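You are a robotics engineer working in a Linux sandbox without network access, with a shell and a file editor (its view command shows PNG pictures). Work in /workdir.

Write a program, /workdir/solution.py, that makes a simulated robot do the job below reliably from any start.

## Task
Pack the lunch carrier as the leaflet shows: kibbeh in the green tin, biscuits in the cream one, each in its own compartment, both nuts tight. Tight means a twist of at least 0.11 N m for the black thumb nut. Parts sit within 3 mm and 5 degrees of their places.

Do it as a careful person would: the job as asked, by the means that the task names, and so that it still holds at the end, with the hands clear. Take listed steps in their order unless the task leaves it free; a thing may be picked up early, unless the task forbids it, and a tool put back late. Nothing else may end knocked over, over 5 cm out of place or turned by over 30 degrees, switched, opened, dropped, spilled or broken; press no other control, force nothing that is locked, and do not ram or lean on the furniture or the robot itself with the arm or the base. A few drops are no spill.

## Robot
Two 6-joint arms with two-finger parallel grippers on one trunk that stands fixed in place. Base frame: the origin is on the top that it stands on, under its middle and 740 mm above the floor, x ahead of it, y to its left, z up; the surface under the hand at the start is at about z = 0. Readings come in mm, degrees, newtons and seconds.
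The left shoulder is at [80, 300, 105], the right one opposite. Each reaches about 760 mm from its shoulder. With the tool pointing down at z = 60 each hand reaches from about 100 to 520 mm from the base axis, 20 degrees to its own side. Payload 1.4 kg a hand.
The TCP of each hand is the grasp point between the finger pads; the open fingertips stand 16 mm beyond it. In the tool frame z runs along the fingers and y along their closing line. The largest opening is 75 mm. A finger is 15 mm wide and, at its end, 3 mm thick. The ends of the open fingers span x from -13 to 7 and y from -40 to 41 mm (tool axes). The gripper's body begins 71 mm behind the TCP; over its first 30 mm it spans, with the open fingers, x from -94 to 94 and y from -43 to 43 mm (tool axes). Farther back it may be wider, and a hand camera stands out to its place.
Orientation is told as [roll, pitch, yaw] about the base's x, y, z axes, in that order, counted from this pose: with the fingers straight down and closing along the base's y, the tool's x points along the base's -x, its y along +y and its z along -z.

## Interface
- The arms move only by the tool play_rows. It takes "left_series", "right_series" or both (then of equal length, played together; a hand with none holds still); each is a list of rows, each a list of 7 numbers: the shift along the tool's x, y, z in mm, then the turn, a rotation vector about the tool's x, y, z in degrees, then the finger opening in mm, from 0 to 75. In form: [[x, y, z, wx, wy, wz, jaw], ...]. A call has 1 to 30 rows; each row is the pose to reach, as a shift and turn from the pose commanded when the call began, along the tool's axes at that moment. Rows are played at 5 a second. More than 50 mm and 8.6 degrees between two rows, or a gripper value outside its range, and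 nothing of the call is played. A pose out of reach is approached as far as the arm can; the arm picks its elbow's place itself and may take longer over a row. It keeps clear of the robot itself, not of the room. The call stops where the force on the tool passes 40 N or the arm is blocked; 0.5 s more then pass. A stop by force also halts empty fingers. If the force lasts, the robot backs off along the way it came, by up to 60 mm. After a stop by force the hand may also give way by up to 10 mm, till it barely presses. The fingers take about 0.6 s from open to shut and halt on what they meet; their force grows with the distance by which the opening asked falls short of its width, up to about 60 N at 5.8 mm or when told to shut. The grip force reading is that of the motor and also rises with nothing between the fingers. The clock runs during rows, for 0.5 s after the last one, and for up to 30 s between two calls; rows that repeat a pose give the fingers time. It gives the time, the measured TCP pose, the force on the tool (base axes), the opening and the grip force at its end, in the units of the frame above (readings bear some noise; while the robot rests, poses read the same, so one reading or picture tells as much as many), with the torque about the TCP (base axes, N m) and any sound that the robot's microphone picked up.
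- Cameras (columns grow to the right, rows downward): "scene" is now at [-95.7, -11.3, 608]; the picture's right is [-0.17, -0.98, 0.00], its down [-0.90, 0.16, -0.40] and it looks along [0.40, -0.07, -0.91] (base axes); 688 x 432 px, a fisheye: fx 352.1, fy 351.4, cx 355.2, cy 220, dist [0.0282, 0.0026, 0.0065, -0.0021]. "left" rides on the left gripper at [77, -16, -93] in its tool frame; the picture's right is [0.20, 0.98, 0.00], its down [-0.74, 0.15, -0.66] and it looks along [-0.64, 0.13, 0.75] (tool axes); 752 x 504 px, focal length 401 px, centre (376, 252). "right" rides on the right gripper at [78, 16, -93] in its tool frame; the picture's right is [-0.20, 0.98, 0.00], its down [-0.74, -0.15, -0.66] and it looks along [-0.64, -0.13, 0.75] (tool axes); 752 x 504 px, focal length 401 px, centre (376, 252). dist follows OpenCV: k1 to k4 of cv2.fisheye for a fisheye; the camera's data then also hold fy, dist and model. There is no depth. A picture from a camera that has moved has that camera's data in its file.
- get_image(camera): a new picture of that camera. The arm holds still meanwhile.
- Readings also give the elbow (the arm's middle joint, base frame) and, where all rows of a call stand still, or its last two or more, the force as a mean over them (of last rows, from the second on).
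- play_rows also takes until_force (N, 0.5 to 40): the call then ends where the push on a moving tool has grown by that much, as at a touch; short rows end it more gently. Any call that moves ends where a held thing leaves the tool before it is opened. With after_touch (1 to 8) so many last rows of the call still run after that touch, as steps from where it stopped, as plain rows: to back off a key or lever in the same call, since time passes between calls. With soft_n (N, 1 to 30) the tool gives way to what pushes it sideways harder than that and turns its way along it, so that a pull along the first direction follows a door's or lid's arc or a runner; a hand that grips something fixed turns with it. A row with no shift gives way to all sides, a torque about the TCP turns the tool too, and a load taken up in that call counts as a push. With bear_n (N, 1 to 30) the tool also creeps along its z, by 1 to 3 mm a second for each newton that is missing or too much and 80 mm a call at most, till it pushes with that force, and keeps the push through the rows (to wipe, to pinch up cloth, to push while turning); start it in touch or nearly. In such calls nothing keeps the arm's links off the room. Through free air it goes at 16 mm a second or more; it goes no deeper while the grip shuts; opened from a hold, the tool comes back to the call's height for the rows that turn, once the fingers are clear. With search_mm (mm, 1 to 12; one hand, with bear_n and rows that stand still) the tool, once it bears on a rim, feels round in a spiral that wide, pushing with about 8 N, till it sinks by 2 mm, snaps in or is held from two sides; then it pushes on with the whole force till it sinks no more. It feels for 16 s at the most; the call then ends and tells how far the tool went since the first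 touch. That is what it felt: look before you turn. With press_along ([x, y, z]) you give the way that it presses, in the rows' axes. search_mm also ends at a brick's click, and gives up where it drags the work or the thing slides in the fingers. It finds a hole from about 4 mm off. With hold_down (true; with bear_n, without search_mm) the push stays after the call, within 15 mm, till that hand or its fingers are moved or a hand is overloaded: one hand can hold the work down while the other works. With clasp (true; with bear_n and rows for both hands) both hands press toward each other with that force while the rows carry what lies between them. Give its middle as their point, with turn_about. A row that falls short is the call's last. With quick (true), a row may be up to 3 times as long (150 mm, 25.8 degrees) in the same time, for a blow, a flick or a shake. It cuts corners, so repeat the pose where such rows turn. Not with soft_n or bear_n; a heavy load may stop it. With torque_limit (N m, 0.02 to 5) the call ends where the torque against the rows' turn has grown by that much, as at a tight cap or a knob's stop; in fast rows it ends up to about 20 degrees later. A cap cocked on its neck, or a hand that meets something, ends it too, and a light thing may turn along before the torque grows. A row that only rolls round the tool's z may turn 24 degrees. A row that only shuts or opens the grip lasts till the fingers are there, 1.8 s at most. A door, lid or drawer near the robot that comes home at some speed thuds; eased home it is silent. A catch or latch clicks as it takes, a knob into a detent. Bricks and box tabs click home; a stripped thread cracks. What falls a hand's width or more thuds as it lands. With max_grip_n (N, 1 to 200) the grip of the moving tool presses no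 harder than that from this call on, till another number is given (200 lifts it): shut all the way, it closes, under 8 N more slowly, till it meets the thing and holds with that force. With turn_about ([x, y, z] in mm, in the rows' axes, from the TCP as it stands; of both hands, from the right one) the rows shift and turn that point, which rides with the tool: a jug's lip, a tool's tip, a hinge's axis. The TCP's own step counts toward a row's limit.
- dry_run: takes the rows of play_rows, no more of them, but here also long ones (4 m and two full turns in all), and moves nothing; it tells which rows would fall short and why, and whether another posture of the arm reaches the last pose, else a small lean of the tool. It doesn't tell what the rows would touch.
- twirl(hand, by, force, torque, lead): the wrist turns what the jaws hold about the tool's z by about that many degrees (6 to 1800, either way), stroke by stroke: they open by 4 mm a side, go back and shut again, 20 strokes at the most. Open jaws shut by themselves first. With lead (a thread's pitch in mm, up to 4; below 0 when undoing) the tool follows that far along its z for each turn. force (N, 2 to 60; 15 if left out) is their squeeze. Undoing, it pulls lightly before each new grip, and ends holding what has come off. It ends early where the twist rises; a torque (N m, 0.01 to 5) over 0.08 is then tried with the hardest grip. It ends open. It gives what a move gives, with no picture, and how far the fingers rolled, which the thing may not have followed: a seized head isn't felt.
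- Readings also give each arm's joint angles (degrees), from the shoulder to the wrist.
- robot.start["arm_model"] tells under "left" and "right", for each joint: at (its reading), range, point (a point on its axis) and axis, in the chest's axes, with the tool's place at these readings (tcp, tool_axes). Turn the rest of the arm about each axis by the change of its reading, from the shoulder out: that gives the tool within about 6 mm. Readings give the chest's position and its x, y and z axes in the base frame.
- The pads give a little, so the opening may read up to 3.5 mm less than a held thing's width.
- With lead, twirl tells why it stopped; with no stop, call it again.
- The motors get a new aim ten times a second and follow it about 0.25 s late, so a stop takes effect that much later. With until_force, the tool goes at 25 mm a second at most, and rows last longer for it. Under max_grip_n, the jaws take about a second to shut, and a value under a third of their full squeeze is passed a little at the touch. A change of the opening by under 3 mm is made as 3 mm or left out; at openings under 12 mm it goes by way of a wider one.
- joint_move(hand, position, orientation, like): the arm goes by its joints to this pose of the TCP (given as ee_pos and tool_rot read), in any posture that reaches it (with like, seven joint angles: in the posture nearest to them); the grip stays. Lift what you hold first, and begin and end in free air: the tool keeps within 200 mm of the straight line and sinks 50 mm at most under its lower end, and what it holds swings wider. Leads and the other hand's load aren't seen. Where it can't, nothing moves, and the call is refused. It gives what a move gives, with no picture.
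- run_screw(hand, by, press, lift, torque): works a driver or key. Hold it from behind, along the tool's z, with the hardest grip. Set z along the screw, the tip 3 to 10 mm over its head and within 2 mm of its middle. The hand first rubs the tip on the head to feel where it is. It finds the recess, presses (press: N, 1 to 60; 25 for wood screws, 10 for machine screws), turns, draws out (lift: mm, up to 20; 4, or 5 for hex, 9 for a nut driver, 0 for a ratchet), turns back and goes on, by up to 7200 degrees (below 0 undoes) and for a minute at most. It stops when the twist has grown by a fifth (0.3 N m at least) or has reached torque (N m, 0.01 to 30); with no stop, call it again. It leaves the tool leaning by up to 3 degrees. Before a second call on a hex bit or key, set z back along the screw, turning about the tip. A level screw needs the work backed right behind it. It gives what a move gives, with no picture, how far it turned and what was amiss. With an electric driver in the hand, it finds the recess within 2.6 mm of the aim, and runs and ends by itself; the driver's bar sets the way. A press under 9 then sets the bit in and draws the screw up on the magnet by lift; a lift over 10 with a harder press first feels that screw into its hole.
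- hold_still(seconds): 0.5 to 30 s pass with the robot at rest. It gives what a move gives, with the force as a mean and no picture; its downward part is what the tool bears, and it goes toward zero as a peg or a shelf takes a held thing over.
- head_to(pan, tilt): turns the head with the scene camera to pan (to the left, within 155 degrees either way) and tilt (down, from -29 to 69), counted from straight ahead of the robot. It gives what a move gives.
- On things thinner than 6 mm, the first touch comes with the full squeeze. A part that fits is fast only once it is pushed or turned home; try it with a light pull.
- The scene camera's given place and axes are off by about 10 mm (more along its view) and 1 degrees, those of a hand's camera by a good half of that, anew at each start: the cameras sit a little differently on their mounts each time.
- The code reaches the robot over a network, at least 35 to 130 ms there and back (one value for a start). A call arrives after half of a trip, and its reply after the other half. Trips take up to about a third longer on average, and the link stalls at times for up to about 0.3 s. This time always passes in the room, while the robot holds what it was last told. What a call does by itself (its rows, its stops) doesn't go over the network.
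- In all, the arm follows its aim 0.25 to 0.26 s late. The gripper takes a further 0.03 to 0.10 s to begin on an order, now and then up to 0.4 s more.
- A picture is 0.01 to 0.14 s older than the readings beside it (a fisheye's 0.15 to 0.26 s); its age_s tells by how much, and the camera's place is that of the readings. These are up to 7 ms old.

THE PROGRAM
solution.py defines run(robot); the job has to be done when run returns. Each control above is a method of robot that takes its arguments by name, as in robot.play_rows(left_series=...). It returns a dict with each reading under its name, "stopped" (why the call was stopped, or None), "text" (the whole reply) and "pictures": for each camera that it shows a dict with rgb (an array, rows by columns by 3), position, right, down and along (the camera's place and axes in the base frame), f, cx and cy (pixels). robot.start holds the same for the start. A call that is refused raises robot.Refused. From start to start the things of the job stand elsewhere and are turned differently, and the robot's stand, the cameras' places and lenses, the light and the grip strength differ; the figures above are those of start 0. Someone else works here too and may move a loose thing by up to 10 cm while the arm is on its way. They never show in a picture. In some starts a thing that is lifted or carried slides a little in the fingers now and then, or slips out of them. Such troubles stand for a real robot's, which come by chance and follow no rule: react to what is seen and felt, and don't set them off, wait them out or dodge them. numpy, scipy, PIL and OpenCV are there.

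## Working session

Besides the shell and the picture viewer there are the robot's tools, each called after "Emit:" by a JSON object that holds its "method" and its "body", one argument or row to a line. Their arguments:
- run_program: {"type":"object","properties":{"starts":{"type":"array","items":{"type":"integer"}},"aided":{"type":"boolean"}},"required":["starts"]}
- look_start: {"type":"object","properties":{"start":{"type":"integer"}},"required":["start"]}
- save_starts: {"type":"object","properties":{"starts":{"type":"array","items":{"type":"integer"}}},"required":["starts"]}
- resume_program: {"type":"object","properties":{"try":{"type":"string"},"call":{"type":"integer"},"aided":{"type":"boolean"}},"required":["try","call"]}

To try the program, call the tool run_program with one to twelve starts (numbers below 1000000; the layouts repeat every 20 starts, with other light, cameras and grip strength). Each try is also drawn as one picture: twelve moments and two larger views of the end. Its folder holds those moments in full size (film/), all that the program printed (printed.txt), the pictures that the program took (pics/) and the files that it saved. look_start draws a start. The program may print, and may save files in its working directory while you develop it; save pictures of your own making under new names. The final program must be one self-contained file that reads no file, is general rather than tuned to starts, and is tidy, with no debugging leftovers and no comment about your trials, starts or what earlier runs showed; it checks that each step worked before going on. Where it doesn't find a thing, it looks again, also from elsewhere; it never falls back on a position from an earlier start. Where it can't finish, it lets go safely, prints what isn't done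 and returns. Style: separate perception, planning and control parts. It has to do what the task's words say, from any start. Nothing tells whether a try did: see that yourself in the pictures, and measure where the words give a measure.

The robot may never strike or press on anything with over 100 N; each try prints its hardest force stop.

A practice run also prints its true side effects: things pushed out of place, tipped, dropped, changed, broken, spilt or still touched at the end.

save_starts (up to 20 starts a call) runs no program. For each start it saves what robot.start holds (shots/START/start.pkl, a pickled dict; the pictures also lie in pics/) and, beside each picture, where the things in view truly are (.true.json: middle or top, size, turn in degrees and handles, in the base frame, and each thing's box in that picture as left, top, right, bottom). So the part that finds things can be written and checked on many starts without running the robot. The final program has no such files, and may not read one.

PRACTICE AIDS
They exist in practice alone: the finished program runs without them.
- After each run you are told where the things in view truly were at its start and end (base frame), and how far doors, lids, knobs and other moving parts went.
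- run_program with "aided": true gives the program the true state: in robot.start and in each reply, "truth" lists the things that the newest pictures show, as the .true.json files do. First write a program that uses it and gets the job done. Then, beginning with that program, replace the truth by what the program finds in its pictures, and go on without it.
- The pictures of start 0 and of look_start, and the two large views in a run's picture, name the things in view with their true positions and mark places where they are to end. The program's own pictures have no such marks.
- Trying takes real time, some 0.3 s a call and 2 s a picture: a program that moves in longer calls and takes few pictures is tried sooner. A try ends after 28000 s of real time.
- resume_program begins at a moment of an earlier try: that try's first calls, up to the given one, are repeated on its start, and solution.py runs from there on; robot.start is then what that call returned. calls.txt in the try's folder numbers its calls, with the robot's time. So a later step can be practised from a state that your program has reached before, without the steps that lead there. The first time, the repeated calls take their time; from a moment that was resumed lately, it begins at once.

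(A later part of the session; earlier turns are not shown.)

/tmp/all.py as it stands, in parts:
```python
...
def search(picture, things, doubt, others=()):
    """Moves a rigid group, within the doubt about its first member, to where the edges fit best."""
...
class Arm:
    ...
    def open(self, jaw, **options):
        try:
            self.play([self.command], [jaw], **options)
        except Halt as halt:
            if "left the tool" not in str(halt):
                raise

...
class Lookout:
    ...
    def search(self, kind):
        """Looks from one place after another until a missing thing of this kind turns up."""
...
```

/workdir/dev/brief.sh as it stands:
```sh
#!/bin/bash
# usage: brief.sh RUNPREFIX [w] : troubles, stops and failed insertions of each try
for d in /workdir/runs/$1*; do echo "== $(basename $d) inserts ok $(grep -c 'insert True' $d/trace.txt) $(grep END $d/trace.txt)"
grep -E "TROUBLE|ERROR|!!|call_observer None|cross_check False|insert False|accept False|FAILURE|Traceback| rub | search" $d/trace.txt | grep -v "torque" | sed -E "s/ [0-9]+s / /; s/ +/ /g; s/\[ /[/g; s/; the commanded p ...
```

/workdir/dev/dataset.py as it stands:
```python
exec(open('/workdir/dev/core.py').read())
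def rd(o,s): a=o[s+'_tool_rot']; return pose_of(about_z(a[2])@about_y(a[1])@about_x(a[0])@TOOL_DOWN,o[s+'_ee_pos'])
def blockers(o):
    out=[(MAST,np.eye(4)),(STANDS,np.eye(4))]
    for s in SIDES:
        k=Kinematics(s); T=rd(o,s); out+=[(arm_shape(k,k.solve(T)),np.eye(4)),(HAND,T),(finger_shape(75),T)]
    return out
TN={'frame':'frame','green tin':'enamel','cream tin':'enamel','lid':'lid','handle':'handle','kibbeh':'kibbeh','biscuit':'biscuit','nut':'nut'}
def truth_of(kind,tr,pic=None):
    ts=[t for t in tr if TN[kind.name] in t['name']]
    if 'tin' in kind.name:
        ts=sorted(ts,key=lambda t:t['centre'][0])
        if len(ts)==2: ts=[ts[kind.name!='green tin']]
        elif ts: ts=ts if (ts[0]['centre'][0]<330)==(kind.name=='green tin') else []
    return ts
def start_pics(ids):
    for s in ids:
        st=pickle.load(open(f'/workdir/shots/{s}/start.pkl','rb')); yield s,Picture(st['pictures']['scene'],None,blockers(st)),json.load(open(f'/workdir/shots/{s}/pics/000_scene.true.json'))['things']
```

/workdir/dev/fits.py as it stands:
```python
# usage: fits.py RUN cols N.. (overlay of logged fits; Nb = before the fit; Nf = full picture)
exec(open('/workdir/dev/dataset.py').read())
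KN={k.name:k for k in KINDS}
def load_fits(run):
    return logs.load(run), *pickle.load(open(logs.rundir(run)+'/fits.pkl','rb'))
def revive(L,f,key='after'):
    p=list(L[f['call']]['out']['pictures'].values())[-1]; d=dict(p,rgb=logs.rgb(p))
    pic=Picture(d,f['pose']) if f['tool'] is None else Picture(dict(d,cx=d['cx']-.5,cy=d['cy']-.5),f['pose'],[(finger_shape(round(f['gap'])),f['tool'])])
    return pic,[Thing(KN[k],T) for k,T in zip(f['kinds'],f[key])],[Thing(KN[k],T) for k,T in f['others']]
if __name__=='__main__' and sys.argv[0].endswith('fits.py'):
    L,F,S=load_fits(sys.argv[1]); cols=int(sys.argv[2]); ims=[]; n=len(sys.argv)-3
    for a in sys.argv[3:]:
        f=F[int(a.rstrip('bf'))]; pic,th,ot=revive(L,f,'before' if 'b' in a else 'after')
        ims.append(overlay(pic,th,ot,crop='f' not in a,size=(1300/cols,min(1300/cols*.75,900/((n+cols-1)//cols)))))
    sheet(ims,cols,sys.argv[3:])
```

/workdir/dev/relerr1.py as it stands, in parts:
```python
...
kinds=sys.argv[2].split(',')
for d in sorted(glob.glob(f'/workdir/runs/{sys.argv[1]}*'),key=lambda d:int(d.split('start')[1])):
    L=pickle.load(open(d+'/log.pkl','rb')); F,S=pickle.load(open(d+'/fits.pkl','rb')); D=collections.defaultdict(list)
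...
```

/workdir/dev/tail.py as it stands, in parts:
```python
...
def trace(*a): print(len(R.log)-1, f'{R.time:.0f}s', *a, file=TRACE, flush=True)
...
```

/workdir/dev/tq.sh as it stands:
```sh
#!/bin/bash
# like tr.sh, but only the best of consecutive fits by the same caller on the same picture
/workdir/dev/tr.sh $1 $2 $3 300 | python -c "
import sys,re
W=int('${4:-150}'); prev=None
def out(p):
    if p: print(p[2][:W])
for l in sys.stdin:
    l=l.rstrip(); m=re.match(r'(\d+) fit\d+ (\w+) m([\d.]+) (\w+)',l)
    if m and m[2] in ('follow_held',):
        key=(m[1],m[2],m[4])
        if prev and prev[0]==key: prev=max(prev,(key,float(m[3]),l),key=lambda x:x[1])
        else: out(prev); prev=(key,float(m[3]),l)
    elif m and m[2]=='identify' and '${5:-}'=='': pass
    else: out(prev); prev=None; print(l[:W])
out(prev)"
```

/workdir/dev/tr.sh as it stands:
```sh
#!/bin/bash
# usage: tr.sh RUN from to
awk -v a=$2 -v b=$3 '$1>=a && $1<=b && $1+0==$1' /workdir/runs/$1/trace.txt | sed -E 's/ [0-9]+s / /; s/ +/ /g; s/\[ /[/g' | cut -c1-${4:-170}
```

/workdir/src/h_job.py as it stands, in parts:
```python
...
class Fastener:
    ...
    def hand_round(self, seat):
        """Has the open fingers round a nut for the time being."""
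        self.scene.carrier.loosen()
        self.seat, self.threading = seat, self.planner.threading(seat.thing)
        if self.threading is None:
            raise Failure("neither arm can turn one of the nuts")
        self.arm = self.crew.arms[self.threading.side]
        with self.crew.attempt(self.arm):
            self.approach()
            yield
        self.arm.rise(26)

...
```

Emit:
{"method": "run_program", "body": {
  "starts": [60,62,66,67,68,69,71,73,74,75,76,77],
  "aided": true
}}

```text
start 60: the program ran to its end; ended at 1845 s after 1289 calls; force stops 0; side effects: none; picture: runs/042_start60/film.png
truly, at the start (base frame, mm): lunch carrier frame middle [216.0, 31.0, 56.0], turned -1.0 degrees; enamel tin middle [256.0, 302.0, 28.0], turned 120.0 degrees; enamel tin middle [426.0, 300.0, 28.0], turned -90.0 degrees; kibbeh ball middle [154.0, -101.0, 13.0], turned -18.0 degrees; maamoul biscuit middle [237.0, -173.0, 21.0], turned -90.0 degrees; kibbeh ball middle [307.0, -108.0, 21.0], turned -90.0 degrees; maamoul biscuit middle [307.0, -173.0, 21.0], turned -90.0 degrees; kibbeh ball middle [400.0, 0.0, 13.0], turned 87.0 degrees; maamoul biscuit middle [401.0, -169.0, 21.0], turned -36.0 degrees; kibbeh ball middle [472.0, 25.0, 13.0], turned -31.0 degrees; maamoul biscuit middle [419.0, 132.0, 13.0], turned -26.0 degrees; carrier lid middle [425.0, -293.0, 22.0], turned -90.0 degrees; carrying handle middle [315.0, -283.0, 35.0], turned -90.0 degrees; black thumb nut middle [252.0, -255.0, 18.0], turned 6.0 degrees; black thumb nut middle [205.0, -327.0, 18.0], turned -176.0 degrees; tin board middle [350.0, 300.0, 4.0], turned -90.0 degrees
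truly, at the end (base frame, mm): lunch carrier frame middle [218.0, 19.0, 56.0], turned -15.0 degrees; enamel tin middle [218.0, 20.0, 28.0], turned -16.0 degrees; enamel tin middle [217.0, 19.0, 68.0], turned 164.0 degrees; carrier lid middle [217.0, 20.0, 96.0], turned -62.0 degrees; carrying handle middle [217.0, 18.0, 119.0], turned 165.0 degrees; black thumb nut middle [142.0, 40.0, 107.0], turned 33.0 degrees; black thumb nut middle [293.0, -1.0, 107.0], turned -78.0 degrees; yellow t-shirt middle [310.0, 567.0, 36.0], its own corners (two of the hem, then the upper outer ends) [[241.0, 573.0, 1.0], [304.0, 562.0, 1.0], [367.0, 506.0, 12.0], [251.0, 623.0, 4.0]], the middle of its top edge [396.0, 564.0, 2.0], 17% lying open; napkin middle [335.0, -488.0, 17.0], its own corners [[328.0, -456.0, 1.0], [415.0, -484.0, 1.0], [340.0, -413.0, 27.0], [216.0, -435.0, 2.0]], 25% lying open; tin board middle [350.0, 300.0, 4.0], turned -90.0 degrees; pastry board middle [345.0, -228.0, 4.0], turned -90.0 degrees
The lunch carrier is packed and both nuts are tight.

start 62: the program ran to its end; ended at 2373 s after 1723 calls; force stops 0; side effects: none; picture: runs/042_start62/film.png
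truly, at the start (base frame, mm): lunch carrier frame middle [326.0, 207.0, 56.0], turned -47.0 degrees; enamel tin middle [292.0, 542.0, 28.0], turned 175.0 degrees; enamel tin middle [494.0, 513.0, 28.0], turned -180.0 degrees; kibbeh ball middle [124.0, 69.0, 13.0], turned -16.0 degrees; maamoul biscuit middle [237.0, -23.0, 21.0], turned -90.0 degrees; kibbeh ball middle [307.0, 42.0, 21.0], turned -90.0 degrees; maamoul biscuit middle [307.0, -23.0, 21.0], turned -90.0 degrees; kibbeh ball middle [377.0, 42.0, 21.0], turned -90.0 degrees; maamoul biscuit middle [377.0, -23.0, 21.0], turned -90.0 degrees; kibbeh ball middle [460.0, -13.0, 21.0], turned -162.0 degrees; maamoul biscuit middle [471.0, 160.0, 13.0], turned 73.0 degrees; carrier lid middle [465.0, -181.0, 22.0], turned 87.0 degrees; carrying handle middle [315.0, -133.0, 35.0], turned -90.0 degrees; black thumb nut middle [222.0, -116.0, 18.0], turned -22.0 degrees; black thumb nut middle [102.0, -26.0, 10.0], turned 108.0 degrees; napkin middle [335.0, -338.0, 17.0], its own corners [[328.0, -306.0, 1.0], [415.0, -334.0, 1.0], [340.0, -263.0, 27.0], [216.0, -285.0, 2.0]], 25% lying open
truly, at the end (base frame, mm): lunch carrier frame middle [322.0, 193.0, 56.0], turned -61.0 degrees; enamel tin middle [322.0, 194.0, 28.0], turned 119.0 degrees; enamel tin middle [322.0, 193.0, 68.0], turned 119.0 degrees; carrier lid middle [321.0, 194.0, 96.0], turned 149.0 degrees; carrying handle middle [320.0, 194.0, 119.0], turned -61.0 degrees; black thumb nut middle [284.0, 262.0, 107.0], turned -26.0 degrees; black thumb nut middle [359.0, 125.0, 107.0], turned 152.0 degrees; napkin middle [335.0, -338.0, 17.0], its own corners [[328.0, -306.0, 1.0], [415.0, -334.0, 1.0], [340.0, -263.0, 27.0], [216.0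, -285.0, 2.0]], 25% lying open; tin board middle [350.0, 450.0, 4.0], turned -90.0 degrees
The lunch carrier is packed and both nuts are tight.

start 66: the program ran to its end; ended at 1830 s after 1312 calls; force stops 0; side effects: none; picture: runs/042_start66/film.png
truly, at the start (base frame, mm): lunch carrier frame middle [293.0, 190.0, 56.0], turned -83.0 degrees; enamel tin middle [267.0, 448.0, 28.0], turned -92.0 degrees; enamel tin middle [427.0, 429.0, 28.0], turned 90.0 degrees; kibbeh ball middle [163.0, 70.0, 13.0], turned 123.0 degrees; maamoul biscuit middle [207.0, -9.0, 21.0], turned 141.0 degrees; kibbeh ball middle [307.0, 42.0, 21.0], turned -90.0 degrees; maamoul biscuit middle [307.0, -23.0, 21.0], turned -90.0 degrees; kibbeh ball middle [402.0, 115.0, 13.0], turned -13.0 degrees; maamoul biscuit middle [374.0, 26.0, 21.0], turned -143.0 degrees; kibbeh ball middle [447.0, 42.0, 21.0], turned -90.0 degrees; maamoul biscuit middle [447.0, -23.0, 21.0], turned -90.0 degrees; carrier lid middle [443.0, -170.0, 22.0], turned -6.0 degrees; carrying handle middle [315.0, -133.0, 35.0], turned -90.0 degrees; black thumb nut middle [224.0, -115.0, 18.0], turned 163.0 degrees; black thumb nut middle [153.0, -72.0, 10.0], turned 73.0 degrees; napkin middle [335.0, -338.0, 17.0], its own corners [[328.0, -306.0, 1.0], [415.0, -334.0, 1.0], [340.0, -263.0, 27.0], [216.0, -285.0, 2.0]], 25% lying open
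truly, at the end (base frame, mm): lunch carrier frame middle [292.0, 192.0, 56.0], turned -84.0 degrees; enamel tin middle [292.0, 192.0, 28.0], turned -84.0 degrees; enamel tin middle [292.0, 191.0, 68.0], turned 96.0 degrees; carrier lid middle [291.0, 190.0, 96.0], turned 0.0 degrees; carrying handle middle [292.0, 191.0, 119.0], turned -84.0 degrees; black thumb nut middle [283.0, 270.0, 107.0], turned 154.0 degrees; black thumb nut middle [300.0, 114.0, 107.0], turned 96.0 degrees; tin board middle [343.0, 446.0, 4.0], turned -92.0 degrees; napkin middle [335.0, -338.0, 17.0], its own corners [[328.0, -306.0, 1.0], [415.0, -334.0, 1.0], [340.0, -263.0, 27.0], [216.0, -285.0, 2.0]], 25% lying open
The lunch carrier is packed and both nuts are tight.

start 67: the program ran to its end; ended at 1638 s after 893 calls; force stops 0; side effects: none; picture: runs/042_start67/film.png
truly, at the start (base frame, mm): lunch carrier frame middle [251.0, -147.0, 56.0], turned -89.0 degrees; enamel tin middle [245.0, 150.0, 28.0], turned 161.0 degrees; enamel tin middle [426.0, 100.0, 28.0], turned -90.0 degrees; kibbeh ball middle [214.0, -300.0, 21.0], turned -106.0 degrees; maamoul biscuit middle [237.0, -373.0, 21.0], turned -90.0 degrees; kibbeh ball middle [391.0, -405.0, 21.0], turned 71.0 degrees; maamoul biscuit middle [357.0, -485.0, 21.0], turned -90.0 degrees; kibbeh ball middle [408.0, -140.0, 13.0], turned 74.0 degrees; maamoul biscuit middle [369.0, -284.0, 21.0], turned -18.0 degrees; kibbeh ball middle [427.0, -224.0, 13.0], turned -95.0 degrees; maamoul biscuit middle [480.0, -354.0, 21.0], turned -162.0 degrees; carrier lid middle [461.0, -507.0, 22.0], turned 82.0 degrees; carrying handle middle [315.0, -483.0, 35.0], turned -90.0 degrees;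 black thumb nut middle [227.0, -439.0, 18.0], turned -74.0 degrees; black thumb nut middle [156.0, -355.0, 10.0], turned 174.0 degrees; yellow t-shirt middle [310.0, 367.0, 36.0], its own corners (two of the hem, then the upper outer ends) [[241.0, 373.0, 1.0], [304.0, 362.0, 1.0], [367.0, 306.0, 12.0], [251.0, 423.0, 4.0]], the middle of its top edge [396.0, 364.0, 2.0], 17% lying open
truly, at the end (base frame, mm): lunch carrier frame middle [252.0, -147.0, 56.0], turned -89.0 degrees; enamel tin middle [253.0, -147.0, 28.0], turned 90.0 degrees; enamel tin middle [252.0, -146.0, 68.0], turned -89.0 degrees; carrier lid middle [251.0, -147.0, 96.0], turned 142.0 degrees; carrying handle middle [329.0, -333.0, 17.0], turned 2.0 degrees; black thumb nut middle [227.0, -439.0, 18.0], turned -74.0 degrees; black thumb nut middle [156.0, -355.0, 10.0], turned 174.0 degrees; yellow t-shirt middle [312.0, 361.0, 33.0], its own corners (two of the hem, then the upper outer ends) [[240.0, 373.0, 1.0], [304.0, 362.0, 1.0], [367.0, 305.0, 12.0], [251.0, 423.0, 4.0]], the middle of its top edge [396.0, 364.0, 2.0], 18% lying open; pastry board middle [345.0, -428.0, 4.0], turned -90.0 degrees
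Stopped, as a handle is nowhere to be seen. Not done: 1 x handle not packed, 2 x nut not packed, nuts not tightened.

start 68: the program ran to its end; ended at 2002 s after 1438 calls; force stops 0; side effects: none; picture: runs/042_start68/film.png
truly, at the start (base frame, mm): lunch carrier frame middle [302.0, 115.0, 56.0], turned -83.0 degrees; enamel tin middle [257.0, 351.0, 28.0], turned -86.0 degrees; enamel tin middle [409.0, 361.0, 28.0], turned -86.0 degrees; kibbeh ball middle [81.0, -55.0, 13.0], turned -23.0 degrees; maamoul biscuit middle [254.0, -116.0, 21.0], turned -114.0 degrees; kibbeh ball middle [307.0, -54.0, 21.0], turned -91.0 degrees; maamoul biscuit middle [306.0, -119.0, 21.0], turned -91.0 degrees; kibbeh ball middle [412.0, 182.0, 13.0], turned -110.0 degrees; maamoul biscuit middle [376.0, -119.0, 21.0], turned -91.0 degrees; kibbeh ball middle [462.0, 120.0, 13.0], turned 150.0 degrees; maamoul biscuit middle [459.0, -86.0, 21.0], turned -86.0 degrees; carrier lid middle [406.0, -217.0, 22.0], turned 176.0 degrees; carrying handle middle [313.0, -229.0, 35.0], turned -91.0 degrees; black thumb nut middle [249.0, -209.0, 18.0], turned -2.0 degrees; black thumb nut middle [153.0, -203.0, 10.0], turned -117.0 degrees; tin board middle [333.0, 356.0, 4.0], turned -86.0 degrees
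truly, at the end (base frame, mm): lunch carrier frame middle [310.0, 111.0, 56.0], turned -96.0 degrees; enamel tin middle [310.0, 111.0, 28.0], turned -96.0 degrees; enamel tin middle [310.0, 111.0, 68.0], turned -96.0 degrees; carrier lid middle [310.0, 111.0, 96.0], turned 127.0 degrees; carrying handle middle [310.0, 112.0, 119.0], turned -96.0 degrees; black thumb nut middle [302.0, 33.0, 107.0], turned 17.0 degrees; black thumb nut middle [319.0, 189.0, 107.0], turned -128.0 degrees; napkin middle [335.0, -438.0, 17.0], its own corners [[328.0, -406.0, 1.0], [415.0, -434.0, 1.0], [340.0, -363.0, 27.0], [216.0, -385.0, 2.0]], 25% lying open; tin board middle [333.0, 356.0, 4.0], turned -86.0 degrees; yellow t-shirt middle [310.0, 617.0, 36.0], its own corners (two of the hem, then the upper outer ends) [[241.0, 623.0, 1.0], [304.0, 612.0, 1.0], [367.0, 556.0, 12.0], [251.0, 673.0, 4.0]], the middle of its top edge [396.0, 614.0, 2.0], 17% lying open
The lunch carrier is packed and both nuts are tight.

start 69: the program ran to its end; ended at 2180 s after 1500 calls; force stops 0; side effects: none; picture: runs/042_start69/film.png
truly, at the start (base frame, mm): lunch carrier frame middle [290.0, 190.0, 56.0], turned -90.0 degrees; enamel tin middle [263.0, 454.0, 28.0], turned -93.0 degrees; enamel tin middle [414.0, 445.0, 28.0], turned -93.0 degrees; kibbeh ball middle [168.0, 58.0, 16.0], turned -81.0 degrees; maamoul biscuit middle [207.0, 1.0, 21.0], turned -12.0 degrees; kibbeh ball middle [301.0, 59.0, 21.0], turned -56.0 degrees; maamoul biscuit middle [307.0, -23.0, 21.0], turned -90.0 degrees; kibbeh ball middle [407.0, 208.0, 13.0], turned 79.0 degrees; maamoul biscuit middle [377.0, -23.0, 21.0], turned -90.0 degrees; kibbeh ball middle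 [437.0, 129.0, 13.0], turned -45.0 degrees; maamoul biscuit middle [430.0, 266.0, 13.0], turned 158.0 degrees; carrier lid middle [484.0, -118.0, 22.0], turned 162.0 degrees; carrying handle middle [315.0, -133.0, 35.0], turned -90.0 degrees; black thumb nut middle [235.0, -81.0, 18.0], turned 127.0 degrees; black thumb nut middle [201.0, -171.0, 18.0], turned 167.0 degrees; napkin middle [335.0, -338.0, 17.0], its own corners [[328.0, -306.0, 1.0], [415.0, -334.0, 1.0], [340.0, -263.0, 27.0], [216.0, -285.0, 2.0]], 25% lying open
truly, at the end (base frame, mm): lunch carrier frame middle [300.0, 204.0, 56.0], turned -104.0 degrees; enamel tin middle [301.0, 204.0, 28.0], turned -104.0 degrees; enamel tin middle [302.0, 204.0, 68.0], turned -104.0 degrees; carrier lid middle [302.0, 204.0, 96.0], turned -179.0 degrees; carrying handle middle [302.0, 204.0, 119.0], turned -104.0 degrees; black thumb nut middle [282.0, 129.0, 107.0], turned 99.0 degrees; black thumb nut middle [319.0, 280.0, 107.0], turned -169.0 degrees; tin board middle [338.0, 449.0, 4.0], turned -93.0 degrees; napkin middle [335.0, -338.0, 17.0], its own corners [[328.0, -306.0, 1.0], [415.0, -334.0, 1.0], [340.0, -263.0, 27.0], [216.0, -285.0, 2.0]], 25% lying open
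The lunch carrier is packed and both nuts are tight.

start 71: the program ran to its end; ended at 1964 s after 1310 calls; force stops 0; side effects: none; picture: runs/042_start71/film.png
truly, at the start (base frame, mm): lunch carrier frame middle [252.0, -91.0, 56.0], turned -93.0 degrees; enamel tin middle [224.0, 150.0, 28.0], turned -90.0 degrees; enamel tin middle [376.0, 150.0, 28.0], turned -90.0 degrees; kibbeh ball middle [110.0, -11.0, 13.0], turned 115.0 degrees; maamoul biscuit middle [169.0, -283.0, 21.0], turned 174.0 degrees; kibbeh ball middle [257.0, -258.0, 21.0], turned -90.0 degrees; maamoul biscuit middle [257.0, -323.0, 21.0], turned -90.0 degrees; kibbeh ball middle [327.0, -245.0, 21.0], turned -21.0 degrees; maamoul biscuit middle [327.0, -323.0, 21.0], turned -90.0 degrees; kibbeh ball middle [412.0, -80.0, 13.0], turned -161.0 degrees; maamoul biscuit middle [401.0, -159.0, 13.0], turned 46.0 degrees; carrier lid middle [434.0, -479.0, 22.0], turned -179.0 degrees; carrying handle middle [265.0, -433.0, 35.0], turned -90.0 degrees; black thumb nut middle [-22.0, -430.0, 10.0], turned -96.0 degrees; pastry board middle [295.0, -378.0, 4.0], turned -90.0 degrees; yellow t-shirt middle [260.0, 417.0, 36.0], its own corners (two of the hem, then the upper outer ends) [[191.0, 423.0, 1.0], [254.0, 412.0, 1.0], [317.0, 356.0, 12.0], [201.0, 473.0, 4.0]], the middle of its top edge [346.0, 414.0, 2.0], 17% lying open
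truly, at the end (base frame, mm): lunch carrier frame middle [251.0, -96.0, 56.0], turned -98.0 degrees; enamel tin middle [251.0, -97.0, 28.0], turned -98.0 degrees; enamel tin middle [252.0, -96.0, 68.0], turned -98.0 degrees; carrier lid middle [251.0, -95.0, 96.0], turned -125.0 degrees; carrying handle middle [251.0, -96.0, 119.0], turned 82.0 degrees; black thumb nut middle [262.0, -19.0, 107.0], turned -176.0 degrees; black thumb nut middle [240.0, -174.0, 107.0], turned 40.0 degrees; yellow t-shirt middle [260.0, 417.0, 36.0], its own corners (two of the hem, then the upper outer ends) [[191.0, 423.0, 1.0], [254.0, 412.0, 1.0], [317.0, 356.0, 12.0], [201.0, 473.0, 4.0]], the middle of its top edge [346.0, 414.0, 2.0], 17% lying open; pastry board middle [295.0, -378.0, 4.0], turned -90.0 degrees; napkin middle [285.0, -638.0, 17.0], its own corners [[278.0, -606.0, 1.0], [365.0, -634.0, 1.0], [290.0, -563.0, 27.0], [166.0, -585.0, 2.0]], 25% lying open
The lunch carrier is packed and both nuts are tight.

start 73: the program ran to its end; ended at 1928 s after 1300 calls; force stops 0; side effects: none; picture: runs/042_start73/film.png
truly, at the start (base frame, mm): lunch carrier frame middle [311.0, -58.0, 56.0], turned -84.0 degrees; enamel tin middle [246.0, 229.0, 28.0], turned 85.0 degrees; enamel tin middle [416.0, 184.0, 28.0], turned -91.0 degrees; kibbeh ball middle [136.0, -163.0, 13.0], turned 63.0 degrees; maamoul biscuit middle [260.0, -364.0, 21.0], turned -48.0 degrees; kibbeh ball middle [307.0, -208.0, 21.0], turned -90.0 degrees; maamoul biscuit middle [307.0, -273.0, 21.0], turned -90.0 degrees; kibbeh ball middle [377.0, -208.0, 21.0], turned -90.0 degrees; maamoul biscuit middle [377.0, -273.0, 21.0], turned -90.0 degrees; kibbeh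 ball middle [428.0, -23.0, 13.0], turned 104.0 degrees; maamoul biscuit middle [449.0, -107.0, 13.0], turned -85.0 degrees; carrier lid middle [481.0, -385.0, 22.0], turned -150.0 degrees; carrying handle middle [315.0, -383.0, 35.0], turned -90.0 degrees; black thumb nut middle [209.0, -337.0, 18.0], turned -88.0 degrees; black thumb nut middle [122.0, -436.0, 10.0], turned 116.0 degrees; pastry board middle [345.0, -328.0, 4.0], turned -90.0 degrees
truly, at the end (base frame, mm): lunch carrier frame middle [310.0, -69.0, 56.0], turned -133.0 degrees; enamel tin middle [309.0, -70.0, 28.0], turned 47.0 degrees; enamel tin middle [309.0, -69.0, 68.0], turned -133.0 degrees; carrier lid middle [309.0, -68.0, 96.0], turned -135.0 degrees; carrying handle middle [309.0, -70.0, 119.0], turned 47.0 degrees; black thumb nut middle [257.0, -126.0, 107.0], turned -150.0 degrees; black thumb nut middle [363.0, -12.0, 107.0], turned 87.0 degrees; yellow t-shirt middle [310.0, 467.0, 36.0], its own corners (two of the hem, then the upper outer ends) [[241.0, 473.0, 1.0], [304.0, 462.0, 1.0], [367.0, 406.0, 12.0], [251.0, 523.0, 4.0]], the middle of its top edge [396.0, 464.0, 2.0], 17% lying open; pastry board middle [345.0, -328.0, 4.0], turned -90.0 degrees; napkin middle [335.0, -588.0, 17.0], its own corners [[328.0, -556.0, 1.0], [415.0, -584.0, 1.0], [340.0, -513.0, 27.0], [216.0, -535.0, 2.0]], 25% lying open; tin board middle [340.0, 185.0, 4.0], turned -91.0 degrees
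The lunch carrier is packed and both nuts are tight.

start 74: the program ran to its end; ended at 1906 s after 1313 calls; force stops 0; side effects: none; picture: runs/042_start74/film.png
truly, at the start (base frame, mm): lunch carrier frame middle [286.0, 66.0, 56.0], turned 5.0 degrees; enamel tin middle [250.0, 400.0, 28.0], turned -123.0 degrees; enamel tin middle [426.0, 350.0, 28.0], turned -90.0 degrees; kibbeh ball middle [211.0, -48.0, 21.0], turned -122.0 degrees; maamoul biscuit middle [237.0, -123.0, 21.0], turned -90.0 degrees; kibbeh ball middle [307.0, -58.0, 21.0], turned -90.0 degrees; maamoul biscuit middle [307.0, -123.0, 21.0], turned -90.0 degrees; kibbeh ball middle [377.0, -58.0, 21.0], turned -90.0 degrees; maamoul biscuit middle [377.0, -123.0, 21.0], turned -90.0 degrees; kibbeh ball middle [449.0, 165.0, 13.0], turned -132.0 degrees; maamoul biscuit middle [457.0, 53.0, 13.0], turned 69.0 degrees; carrier lid middle [479.0, -278.0, 22.0], turned -91.0 degrees; carrying handle middle [315.0, -233.0, 35.0], turned -90.0 degrees; black thumb nut middle [229.0, -229.0, 18.0], turned -10.0 degrees; black thumb nut middle [145.0, -132.0, 10.0], turned 102.0 degrees; tin board middle [350.0, 350.0, 4.0], turned -90.0 degrees
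truly, at the end (base frame, mm): lunch carrier frame middle [286.0, 69.0, 56.0], turned 3.0 degrees; enamel tin middle [286.0, 68.0, 28.0], turned -177.0 degrees; enamel tin middle [287.0, 68.0, 68.0], turned -177.0 degrees; carrier lid middle [288.0, 69.0, 96.0], turned -17.0 degrees; carrying handle middle [287.0, 68.0, 119.0], turned 3.0 degrees; black thumb nut middle [364.0, 72.0, 107.0], turned 33.0 degrees; black thumb nut middle [208.0, 65.0, 107.0], turned 44.0 degrees; napkin middle [335.0, -438.0, 17.0], its own corners [[328.0, -406.0, 1.0], [415.0, -434.0, 1.0], [340.0, -363.0, 27.0], [216.0, -385.0, 2.0]], 25% lying open; tin board middle [350.0, 350.0, 4.0], turned -90.0 degrees; yellow t-shirt middle [310.0, 617.0, 36.0], its own corners (two of the hem, then the upper outer ends) [[241.0, 623.0, 1.0], [304.0, 612.0, 1.0], [367.0, 556.0, 12.0], [251.0, 673.0, 4.0]], the middle of its top edge [396.0, 614.0, 2.0], 17% lying open
The lunch carrier is packed and both nuts are tight.

start 75: the program ran to its end; ended at 1908 s after 1312 calls; force stops 0; side effects: none; picture: runs/042_start75/film.png
truly, at the start (base frame, mm): lunch carrier frame middle [256.0, 93.0, 56.0], turned -92.0 degrees; enamel tin middle [274.0, 350.0, 28.0], turned -90.0 degrees; enamel tin middle [469.0, 418.0, 28.0], turned -151.0 degrees; kibbeh ball middle [156.0, -32.0, 17.0], turned -100.0 degrees; maamoul biscuit middle [218.0, -105.0, 21.0], turned 52.0 degrees; kibbeh ball middle [249.0, -46.0, 21.0], turned 16.0 degrees; maamoul biscuit middle [306.0, -119.0, 21.0], turned -89.0 degrees; kibbeh ball middle [375.0, -53.0, 21.0], turned -89.0 degrees; maamoul biscuit middle [402.0, 56.0, 13.0], turned -139.0 degrees; kibbeh ball middle [431.0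, 157.0, 13.0], turned -138.0 degrees; maamoul biscuit middle [467.0, 67.0, 13.0], turned 40.0 degrees; carrier lid middle [437.0, -180.0, 22.0], turned -98.0 degrees; carrying handle middle [316.0, -229.0, 35.0], turned -89.0 degrees; black thumb nut middle [208.0, -200.0, 18.0], turned -56.0 degrees; black thumb nut middle [129.0, -130.0, 10.0], turned -125.0 degrees; tin board middle [350.0, 350.0, 4.0], turned -90.0 degrees
truly, at the end (base frame, mm): lunch carrier frame middle [243.0, 104.0, 56.0], turned -124.0 degrees; enamel tin middle [244.0, 104.0, 28.0], turned -125.0 degrees; enamel tin middle [243.0, 103.0, 68.0], turned -124.0 degrees; carrier lid middle [244.0, 103.0, 96.0], turned -60.0 degrees; carrying handle middle [243.0, 104.0, 119.0], turned -124.0 degrees; black thumb nut middle [287.0, 169.0, 107.0], turned -112.0 degrees; black thumb nut middle [200.0, 40.0, 107.0], turned 147.0 degrees; napkin middle [335.0, -438.0, 17.0], its own corners [[328.0, -406.0, 1.0], [415.0, -434.0, 1.0], [340.0, -363.0, 27.0], [216.0, -385.0, 2.0]], 25% lying open; tin board middle [350.0, 350.0, 4.0], turned -90.0 degrees; yellow t-shirt middle [310.0, 617.0, 36.0], its own corners (two of the hem, then the upper outer ends) [[241.0, 623.0, 1.0], [304.0, 612.0, 1.0], [367.0, 556.0, 12.0], [251.0, 673.0, 4.0]], the middle of its top edge [396.0, 614.0, 2.0], 17% lying open
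The lunch carrier is packed and both nuts are tight.

start 76: the program ran to its end; ended at 1992 s after 1343 calls; force stops 0; side effects: none; picture: runs/042_start76/film.png
truly, at the start (base frame, mm): lunch carrier frame middle [211.0, -46.0, 56.0], turned 101.0 degrees; enamel tin middle [224.0, 200.0, 28.0], turned -90.0 degrees; enamel tin middle [375.0, 184.0, 28.0], turned -95.0 degrees; kibbeh ball middle [187.0, -208.0, 21.0], turned -90.0 degrees; maamoul biscuit middle [187.0, -273.0, 21.0], turned -90.0 degrees; kibbeh ball middle [257.0, -208.0, 21.0], turned -90.0 degrees; maamoul biscuit middle [257.0, -273.0, 21.0], turned -90.0 degrees; kibbeh ball middle [360.0, -216.0, 21.0], turned 58.0 degrees; maamoul biscuit middle [327.0, -273.0, 21.0], turned -90.0 degrees; kibbeh ball middle [398.0, -68.0, 13.0], turned -86.0 degrees; maamoul biscuit middle [397.0, -273.0, 21.0], turned -90.0 degrees; carrier lid middle [365.0, -425.0, 22.0], turned 6.0 degrees; carrying handle middle [265.0, -383.0, 35.0], turned -90.0 degrees; black thumb nut middle [199.0, -319.0, 18.0], turned -2.0 degrees; black thumb nut middle [114.0, -230.0, 10.0], turned -96.0 degrees; pastry board middle [295.0, -328.0, 4.0], turned -90.0 degrees
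truly, at the end (base frame, mm): lunch carrier frame middle [211.0, -60.0, 56.0], turned 79.0 degrees; enamel tin middle [210.0, -61.0, 28.0], turned 79.0 degrees; enamel tin middle [211.0, -60.0, 68.0], turned -101.0 degrees; carrier lid middle [211.0, -59.0, 96.0], turned 26.0 degrees; carrying handle middle [211.0, -59.0, 119.0], turned 79.0 degrees; black thumb nut middle [196.0, -137.0, 107.0], turned -40.0 degrees; black thumb nut middle [225.0, 17.0, 107.0], turned -2.0 degrees; yellow t-shirt middle [260.0, 467.0, 36.0], its own corners (two of the hem, then the upper outer ends) [[191.0, 473.0, 1.0], [254.0, 462.0, 1.0], [317.0, 406.0, 12.0], [201.0, 523.0, 4.0]], the middle of its top edge [346.0, 464.0, 2.0], 17% lying open; pastry board middle [295.0, -328.0, 4.0], turned -90.0 degrees; napkin middle [285.0, -588.0, 17.0], its own corners [[278.0, -556.0, 1.0], [365.0, -584.0, 1.0], [290.0, -513.0, 27.0], [166.0, -535.0, 2.0]], 25% lying open; tin board middle [300.0, 200.0, 4.0], turned -90.0 degrees
The lunch carrier is packed and both nuts are tight.

start 77: the program ran to its end; ended at 4791 s after 2394 calls; force stops 0; side effects: none; picture: runs/042_start77/film.png
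truly, at the start (base frame, mm): lunch carrier frame middle [178.0, 157.0, 56.0], turned 88.0 degrees; enamel tin middle [218.0, 402.0, 28.0], turned -88.0 degrees; enamel tin middle [377.0, 345.0, 28.0], turned -97.0 degrees; kibbeh ball middle [119.0, 5.0, 16.0], turned -90.0 degrees; maamoul biscuit middle [170.0, -53.0, 21.0], turned -170.0 degrees; kibbeh ball middle [257.0, -8.0, 21.0], turned -90.0 degrees; maamoul biscuit middle [257.0, -73.0, 21.0], turned -90.0 degrees; kibbeh ball middle [338.0, 174.0, 13.0], turned -128.0 degrees; maamoul biscuit middle [329.0, 9.0, 21.0], turned -145.0 degrees; kibbeh ball middle [432.0, 91.0, 13.0], turned 180.0 degrees; maamoul biscuit middle [397.0, -73.0, 21.0], turned -90.0 degrees; carrier lid middle [397.0, -186.0, 22.0], turned 35.0 degrees; carrying handle middle [265.0, -183.0, 35.0], turned -90.0 degrees; black thumb nut middle [154.0, -123.0, 18.0], turned 146.0 degrees; black thumb nut middle [42.0, -75.0, 10.0], turned -118.0 degrees; napkin middle [285.0, -388.0, 17.0], its own corners [[278.0, -356.0, 1.0], [365.0, -384.0, 1.0], [290.0, -313.0, 27.0], [166.0, -335.0, 2.0]], 25% lying open
truly, at the end (base frame, mm): lunch carrier frame middle [177.0, 157.0, 56.0], turned 89.0 degrees; enamel tin middle [177.0, 156.0, 28.0], turned -91.0 degrees; enamel tin middle [177.0, 156.0, 68.0], turned -91.0 degrees; carrier lid middle [177.0, 157.0, 96.0], turned 18.0 degrees; carrying handle middle [177.0, 158.0, 119.0], turned -91.0 degrees; black thumb nut middle [176.0, 79.0, 113.0], turned 126.0 degrees; black thumb nut middle [42.0, -75.0, 10.0], turned -118.0 degrees; napkin middle [285.0, -388.0, 17.0], its own corners [[278.0, -356.0, 1.0], [365.0, -384.0, 1.0], [290.0, -313.0, 27.0], [166.0, -335.0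, 2.0]], 25% lying open; tin board middle [294.0, 405.0, 4.0], turned -88.0 degrees; yellow t-shirt middle [260.0, 667.0, 36.0], its own corners (two of the hem, then the upper outer ends) [[191.0, 673.0, 1.0], [254.0, 662.0, 1.0], [317.0, 606.0, 12.0], [201.0, 723.0, 4.0]], the middle of its top edge [346.0, 664.0, 2.0], 17% lying open
Stopped, as neither arm can get hold of the nut. Not done: 1 x nut not packed, nuts not tightened.
```

```bash
cd /workdir
dev/brief.sh 042 120 | grep -v "^== 042_start77" | awk '/^==/{n=0} {n++; if(n<=9) print}' | head -90
```

```text
== 042_start60 inserts ok 14 1289 1845s END real 4380s cpu 471s
708 TROUBLE advance Trouble('the lid is not where it was')
== 042_start62 inserts ok 14 1723 2373s END real 5039s cpu 446s
362 TROUBLE advance Trouble('the fingers met something above the cream tin')
386 TROUBLE advance Trouble('the fingers met something above the cream tin')
410 TROUBLE advance Trouble('the fingers met something above the cream tin')
434 TROUBLE advance Trouble('the fingers met something above the cream tin')
458 TROUBLE advance Trouble('the fingers met something above the cream tin')
481 TROUBLE advance Trouble('the fingers met something above the cream tin')
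506 TROUBLE advance Trouble('the fingers missed the cream tin')
530 TROUBLE advance Trouble('the fingers met something above the cream tin')
== 042_start66 inserts ok 14 1312 1830s END real 3917s cpu 280s
715 TROUBLE advance Trouble('the fingers met something above the lid')
912 TROUBLE advance Trouble('the fingers met something above the nut')
== 042_start67 inserts ok 11 893 1638s END real 3461s cpu 709s
350 TROUBLE advance Trouble('the cream tin is not where it was')
778 !! {'stopped': 'stopped in row 18 (right hand): the held thing left the tool
778 TROUBLE seat Halt('stopped in row 18 (right hand): the held thing left the tool
782 search_carrier handle
789 TROUBLE advance Trouble('the handle is not where it was')
791 search handle
888 search_carrier handle
892 ERROR search Failure('a handle is nowhere to be seen')
== 042_start68 inserts ok 14 1438 2002s END real 4390s cpu 443s
352 TROUBLE advance Trouble('the cream tin lies otherwise than it seemed')
535 !! {'stopped': 'stopped in row 6 (right hand): the held thing left the tool
535 TROUBLE seat Halt('stopped in row 6 (right hand): the held thing left the tool
605 !! {'stopped': 'stopped in row 10 (right hand): the held thing left the tool
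605 TROUBLE seat Halt('stopped in row 10 (right hand): the held thing left the tool
669 !! {'stopped': 'stopped in row 4 (left hand): the held thing left the tool
669 TROUBLE seat Halt('stopped in row 4 (left hand): the held thing left the tool
674 search_carrier biscuit
== 042_start69 inserts ok 14 1500 2180s END real 5243s cpu 734s
318 insert False [-0.3 0.3 43.9]
393 TROUBLE advance Trouble('the kibbeh lies otherwise than it seemed')
452 TROUBLE advance Trouble('the cream tin has moved')
457 TROUBLE advance Trouble('the cream tin is not where it was')
773 TROUBLE seat Trouble('the biscuit has slid in the fingers')
774 !! {'stopped': 'stopped in row 1 (left hand): the held thing left the tool
774 TROUBLE recover Halt('stopped in row 1 (left hand): the held thing left the tool
1073 rub False err[0.7 -0.2 6.7 0.2 -0.4 -0. ]
== 042_start71 inserts ok 14 1310 1964s END real 4478s cpu 492s
295 TROUBLE advance Trouble('the kibbeh is not where it was')
912 TROUBLE advance Trouble('the nut is not where it was')
914 search nut
== 042_start73 inserts ok 14 1300 1928s END real 4179s cpu 404s
855 TROUBLE choose Trouble('neither arm can get hold of the nut')
858 search nut
877 TROUBLE advance Trouble('the nut is not where it was')
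879 search nut
== 042_start74 inserts ok 14 1313 1906s END real 4174s cpu 357s
780 !! {'stopped': 'stopped in row 4 (right hand): the held thing left the tool
780 TROUBLE seat Halt('stopped in row 4 (right hand): the held thing left the tool
== 042_start75 inserts ok 14 1312 1908s END real 4361s cpu 460s
== 042_start76 inserts ok 14 1343 1992s END real 4204s cpu 350s
929 !! {'right hand out of reach, ': "row 3 (row 3: the arm would meet the robot's body; short by 4.0 mm and 0.0 degrees
929 TROUBLE advance Halt("right hand out of reach, : row 3 (row 3: the arm would meet the robot's body; short by 4.0 mm 
947 !! {'right hand out of reach, ': "row 2 (row 2: the arm would meet the robot's body; short by 9.0 mm and 0.0 degrees
947 TROUBLE advance Halt("right hand out of reach, : row 2 (row 2: the arm would meet the robot's body; short by 9.0 mm 
948 !! {'right hand out of reach, ': "row 1 (row 1: the arm would meet the robot's body; short by 9.0 mm and 0.0 degrees
948 TROUBLE recover Halt("right hand out of reach, : row 1 (row 1: the arm would meet the robot's body; short by 9.0 mm 
967 rub True err[-0.5 0.2 0.1 0.4 -0. -0. ]
131 TROUBLE advance Trouble('the kibbeh is not where it was')
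```

```bash
cd /workdir; cat > dev/fast.py <<'E'
# usage: fast.py RUN [from] : one line per stroke of the fastening
import sys,re,glob
d=glob.glob(f'/workdir/runs/{sys.argv[1]}*')[0]; lo=float(sys.argv[2]) if len(sys.argv)>2 else 99; st=None
for l in open(d+'/trace.txt'):
    w=l.split(None,3)
    if len(w)<4: continue
    if w[2]=='approach' and 'lean' in l: print(w[0],'approach',w[3][:18])
    if w[2]=='tighten': print(w[0],'tighten',w[3].strip())
    if w[2]=='stroke': st=w[3].strip()
    if w[2]=='measure' and st and w[3][0]=='h':
        m=re.match(r'h(\S+) y(\S+)',w[3]); fr=re.search(r'lunch\[(.*?)\]y(\S+)',l); nut=re.search(r'black\[(.*?)\]y(\S+)',l)
        if float(m[1])<lo: print(' ',w[0],re.sub(r' F\[.*','',st),'h',m[1],'turn',m[2],'frame',fr and (fr[1]+' y'+fr[2]),'nut',nut and nut[2])
        st=None
E
python dev/fast.py 042_start73 1.5
```

```text
962 approach right lean15 x16 l
  1061 False 0.07 M[0.53, 0.06, -0.01] h 1.19 turn -1.4 frame 311.0, -73.0, 56.0 y-95.0 nut -98.0
1081 approach left lean15 x16 la
  1180 False 0.07 M[-0.32, -0.2, 0.05] h 1.21 turn -0.4 frame 316.0, -65.0, 56.0 y-98.0 nut 174.0
  1186 False 0.07 M[-0.22, -0.14, 0.06] h 0.87 turn -0.3 frame 316.0, -65.0, 56.0 y-99.0 nut 54.0
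  1193 False 0.07 M[-0.2, -0.08, 0.05] h 0.54 turn -0.3 frame 317.0, -64.0, 56.0 y-99.0 nut -66.0
  1199 False 0.07 M[-0.19, -0.24, 0.07] h 0.21 turn -0.2 frame 317.0, -64.0, 56.0 y-99.0 nut 173.0
  1205 True 0.07 M[-0.1, 0.11, -0.02] h 0.06 turn 0.2 frame 317.0, -64.0, 56.0 y-99.0 nut 120.0
1224 approach right lean15 x16 l
  1230 False 0.07 M[-0.22, 0.08, 0.06] h 0.86 turn -0.9 frame 317.0, -65.0, 56.0 y-100.0 nut 139.0
  1236 False 0.07 M[0.51, 0.1, 0.06] h 0.53 turn -3.9 frame 319.0, -68.0, 56.0 y-104.0 nut 19.0
  1243 True 0.07 M[0.21, 0.0, -0.06] h 0.22 turn -3.4 frame 319.0, -71.0, 56.0 y-107.0 nut -90.0
  1250 False 0.17 M[-0.09, -0.13, 0.15] h 0.17 turn -0.6 frame 319.0, -71.0, 56.0 y-108.0 nut -110.0
  1257 True 0.17 M[0.1, 0.0, -0.03] h 0.15 turn -0.9 frame 319.0, -72.0, 56.0 y-109.0 nut -116.0
  1264 False 0.17 M[-0.31, 0.1, 0.25] h 0.10 turn -9.1 frame 327.0, -68.0, 56.0 y-118.0 nut -135.0
1265 tighten False
1284 approach left lean15 x11 la
  1291 True 0.17 M[-0.15, -0.23, -0.1] h 0.06 turn -0.6 frame 326.0, -68.0, 56.0 y-118.0 nut 102.0
  1298 True 0.17 M[0.42, 0.02, 0.08] h 0.01 turn -14.7 frame 309.0, -70.0, 56.0 y-133.0 nut 86.0
1299 tighten True
```

```bash
cd /workdir; dev/tq.sh 042_start62 335 412 150 | grep -v take_stock | head -40; echo ...; dev/tq.sh 042_start62 480 600 150 | grep -v "take_stock\|cross_check" | head -50
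```

```text
337 descend left 0.4 err[-0.6 -0.6 0.4 -0.2 -0.1 -0.1]
337 insert True [-0.1 -1. 44.2]
341 fit240 measure m0.80 frame err[2.2 1.3 0.3] y-0.1 t1.0/0 kibbeh err[1.6 1.4 1.6] t1.9/0
341 accept True [0. 0. -0.4 1.7 4.3 0.4]
342 advance cream tin
342 choose left lean12 cost5.4 at[498.7 514.1 26.4]
345 fit241 examine m0.63 cream tin err[2.6 1.4 -0.9] y33.0 t0.7/0
345 choose left lean12 cost4.9 at[496.6 514.4 27.1]
348 fit251 examine m0.62 cream tin err[2.7 1.2 -0.4] y33.5 t0.6/0
362 descend left 4.9 err[-0. -0.1 4.9 0.1 0. -0.1]
362 TROUBLE advance Trouble('the fingers met something above the cream tin')
362 recover Trouble('the fingers met something above the cream tin')
365 advance cream tin
365 choose left lean12 cost7.4 at[496.7 514.2 27.6]
368 fit253 examine m0.63 cream tin err[3.8 -0.9 -1. ] y33.9 t0.7/0
368 choose left lean12 cost6.9 at[497.8 512.1 27. ]
371 fit263 examine m0.61 cream tin err[3.6 -0.8 -0.9] y34.4 t0.7/0
386 descend left 4.6 err[0.4 -0.1 4.6 0.2 -0.2 -0.2]
386 TROUBLE advance Trouble('the fingers met something above the cream tin')
386 recover Trouble('the fingers met something above the cream tin')
389 advance cream tin
389 choose left lean34 cost2.0 at[497.6 512.2 27.1]
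392 fit265 examine m0.61 cream tin err[3.4 -0.6 -1.2] y34.6 t0.7/0
392 choose left lean34 cost1.6 at[497.4 512.4 26.8]
395 fit272 examine m0.60 cream tin err[2.4 1.2 -1.4] y34.8 t0.6/0
410 descend left 5.6 err[2.1 0.7 5.6 0.3 -0.8 0. ]
410 TROUBLE advance Trouble('the fingers met something above the cream tin')
410 recover Trouble('the fingers met something above the cream tin')
...
481 descend left 5.7 err[0.5 1.3 5.7 0.3 -0.3 0. ]
481 TROUBLE advance Trouble('the fingers met something above the cream tin')
481 recover Trouble('the fingers met something above the cream tin')
484 advance cream tin
484 choose left lean12 cost11.9 at[501.1 515.9 26.6]
487 fit299 examine m0.65 cream tin err[4.2 -1.2 -0.7] y36.9 t0.7/0
487 choose left lean12 cost11.8 at[502.2 514.8 27.3]
490 fit308 examine m0.60 cream tin err[3.8 -1.3 -0.8] y37.5 t0.7/0
504 descend left 4.2 err[-0.5 0. 4.2 -0. 0. -0. ]
505 grip jaw0 gap0.0 f43.2
506 TROUBLE advance Trouble('the fingers missed the cream tin')
506 recover Trouble('the fingers missed the cream tin')
509 advance cream tin
509 choose left lean34 cost8.0 at[501.8 514.7 27.2]
512 fit310 examine m0.57 cream tin err[3.5 -0.5 -1.6] y38.2 t0.5/0
512 choose left lean34 cost7.6 at[502.5 519.5 26.4]
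515 fit316 examine m0.53 cream tin err[2.7 0.8 -1.4] y38.7 t0.5/0
530 descend left 5.6 err[1.6 1.7 5.6 0.2 -0.2 -0. ]
530 TROUBLE advance Trouble('the fingers met something above the cream tin')
530 recover Trouble('the fingers met something above the cream tin')
533 advance cream tin
533 choose left lean12 cost14.6 at[501.7 520.8 26.6]
536 fit318 examine m0.64 cream tin err[4.2 0.2 -0.4] y37.8 t0.7/0
536 choose left lean12 cost15.8 at[504.2 520.2 27.6]
539 fit326 examine m0.61 cream tin err[4.3 -0.1 -0.9] y37.5 t0.7/0
554 descend left 4.2 err[0. -0.2 4.2 0.1 0. -0. ]
555 grip jaw0 gap0.0 f42.9
556 TROUBLE advance Trouble('the fingers missed the cream tin')
556 recover Trouble('the fingers missed the cream tin')
559 advance cream tin
559 choose left lean34 cost10.0 at[504.3 519.9 27.1]
562 fit328 examine m0.60 cream tin err[3.8 -0.8 -1.3] y34.0 t0.7/0
562 choose left lean34 cost9.6 at[504.8 523.2 26.7]
565 fit334 examine m0.59 cream tin err[2.7 1. -1.4] y34.3 t0.6/0
580 descend left 5.5 err[1.7 1.5 5.5 0.5 -0.5 0.1]
580 TROUBLE advance Trouble('the fingers met something above the cream tin')
580 recover Trouble('the fingers met something above the cream tin')
583 advance cream tin
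583 choose left lean34 cost12.0 at[503.7 525. 26.6]
586 fit336 examine m0.56 cream tin err[3.7 -0.9 -1.8] y32.7 t0.2/0
586 choose left lean34 cost11.6 at[506.7 524.1 26.2]
589 fit340 examine m0.55 cream tin err[2.8 1.1 -1.6] y33.4 t0.4/0
```

```bash
cd /workdir; grep -n "take_stock" runs/042_start62/trace.txt | head -3 | cut -c1-150; python dev/fits.py 042_start62 2 241 251 ; dev/tq.sh 042_start62 600 700 150 | grep -v "take_stock\|cross_check" | head -30
```

```text
1:5 10s take_stock green tin err[21.6 11.1 -1.2] y-0.5 t1.0/0; cream tin err[24.4  9.9 -0.2] y0.5 t1.6/0; lid err[15.   2.  -2.1] t0.8/0; handle err[1
18:58 119s take_stock green tin err[1.4 0.5 0.5] y0.3 t1.2/0; lid err[ 0.2 -1.4 -3.2] t1.1/0; handle err[ 0.3 -1.1  1.3] y-0.1 t1.0/0; cream tin err[ 
145:365 533s take_stock lid err[ 0.2 -1.4 -3.2] t1.1/0; handle err[ 0.3 -1.1  1.3] y-0.1 t1.0/0; cream tin err[ 2.7  1.2 -0.4] y33.5 t0.0/0; biscuit e
604 descend left 5.9 err[1.6 0.6 5.9 0.2 -0.5 -0.1]
604 TROUBLE advance Trouble('the fingers met something above the cream tin')
604 recover Trouble('the fingers met something above the cream tin')
607 advance cream tin
607 choose left lean34 cost14.0 at[505.8 526.1 26.4]
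610 fit342 examine m0.59 cream tin err[3.4 -0.5 -1.8] y34.2 t0.5/0
610 choose left lean34 cost13.6 at[508.4 525.5 26.2]
613 fit351 examine m0.55 cream tin err[2.7 0.7 -1.5] y34.2 t0.5/0
628 descend left 5.4 err[2.3 1.5 5.4 0.7 -0.8 -0. ]
628 TROUBLE advance Trouble('the fingers met something above the cream tin')
628 recover Trouble('the fingers met something above the cream tin')
631 advance cream tin
631 choose left lean34 cost16.0 at[507.7 526.7 26.5]
634 fit353 examine m0.38 cream tin err[5.2 -0.2 0.2] y36.0 t0.9/7
634 TROUBLE advance Trouble('the cream tin is not where it was')
634 recover Trouble('the cream tin is not where it was')
636 advance cream tin
636 choose left lean18 cost6.3 at[517.1 529.8 23. ]
639 fit365 examine m0.76 cream tin err[3.9 -1. -1.6] y0.5 t7.1/7
639 choose left lean17 cost6.0 at[512.9 526. 26.4]
642 fit376 examine m0.69 cream tin err[3.9 -0.9 -1.3] y0.6 t7.2/7
658 descend left 0.3 err[-0.7 1. 0.3 0.1 -0.1 -0.2]
659 grip jaw0 gap2.1 f56.5
662 fit377 follow_held m0.76 cream tin err[4.1 -0.7 -0.3] y0.2 t8.4/8
662 seat [0. 0. 48.] heading-0
665 call_observer right at[277.9 38.7 195.3] holder[311.8 226. 129. ] q[67.5 4.6 90.9 58.7 99.4 -88.4]
667 fit385 follow_held m0.72 cream tin err[3.4 -0.7 0.2] y-0.5 t0.7/1
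667 fit393 measure m0.75 frame err[1.9 -0.2 0.2] y0.1 t0.6/0 kibbeh err[1.4 -0.1 1.2] t1.7/0
672 descend left -0.4 err[0.5 0.9 -0.4 0.2 -0.1 -0.2]
674 fit401 follow_held m0.74 cream tin err[3.3 0.5 0.2] y0.4 t1.0/0
```

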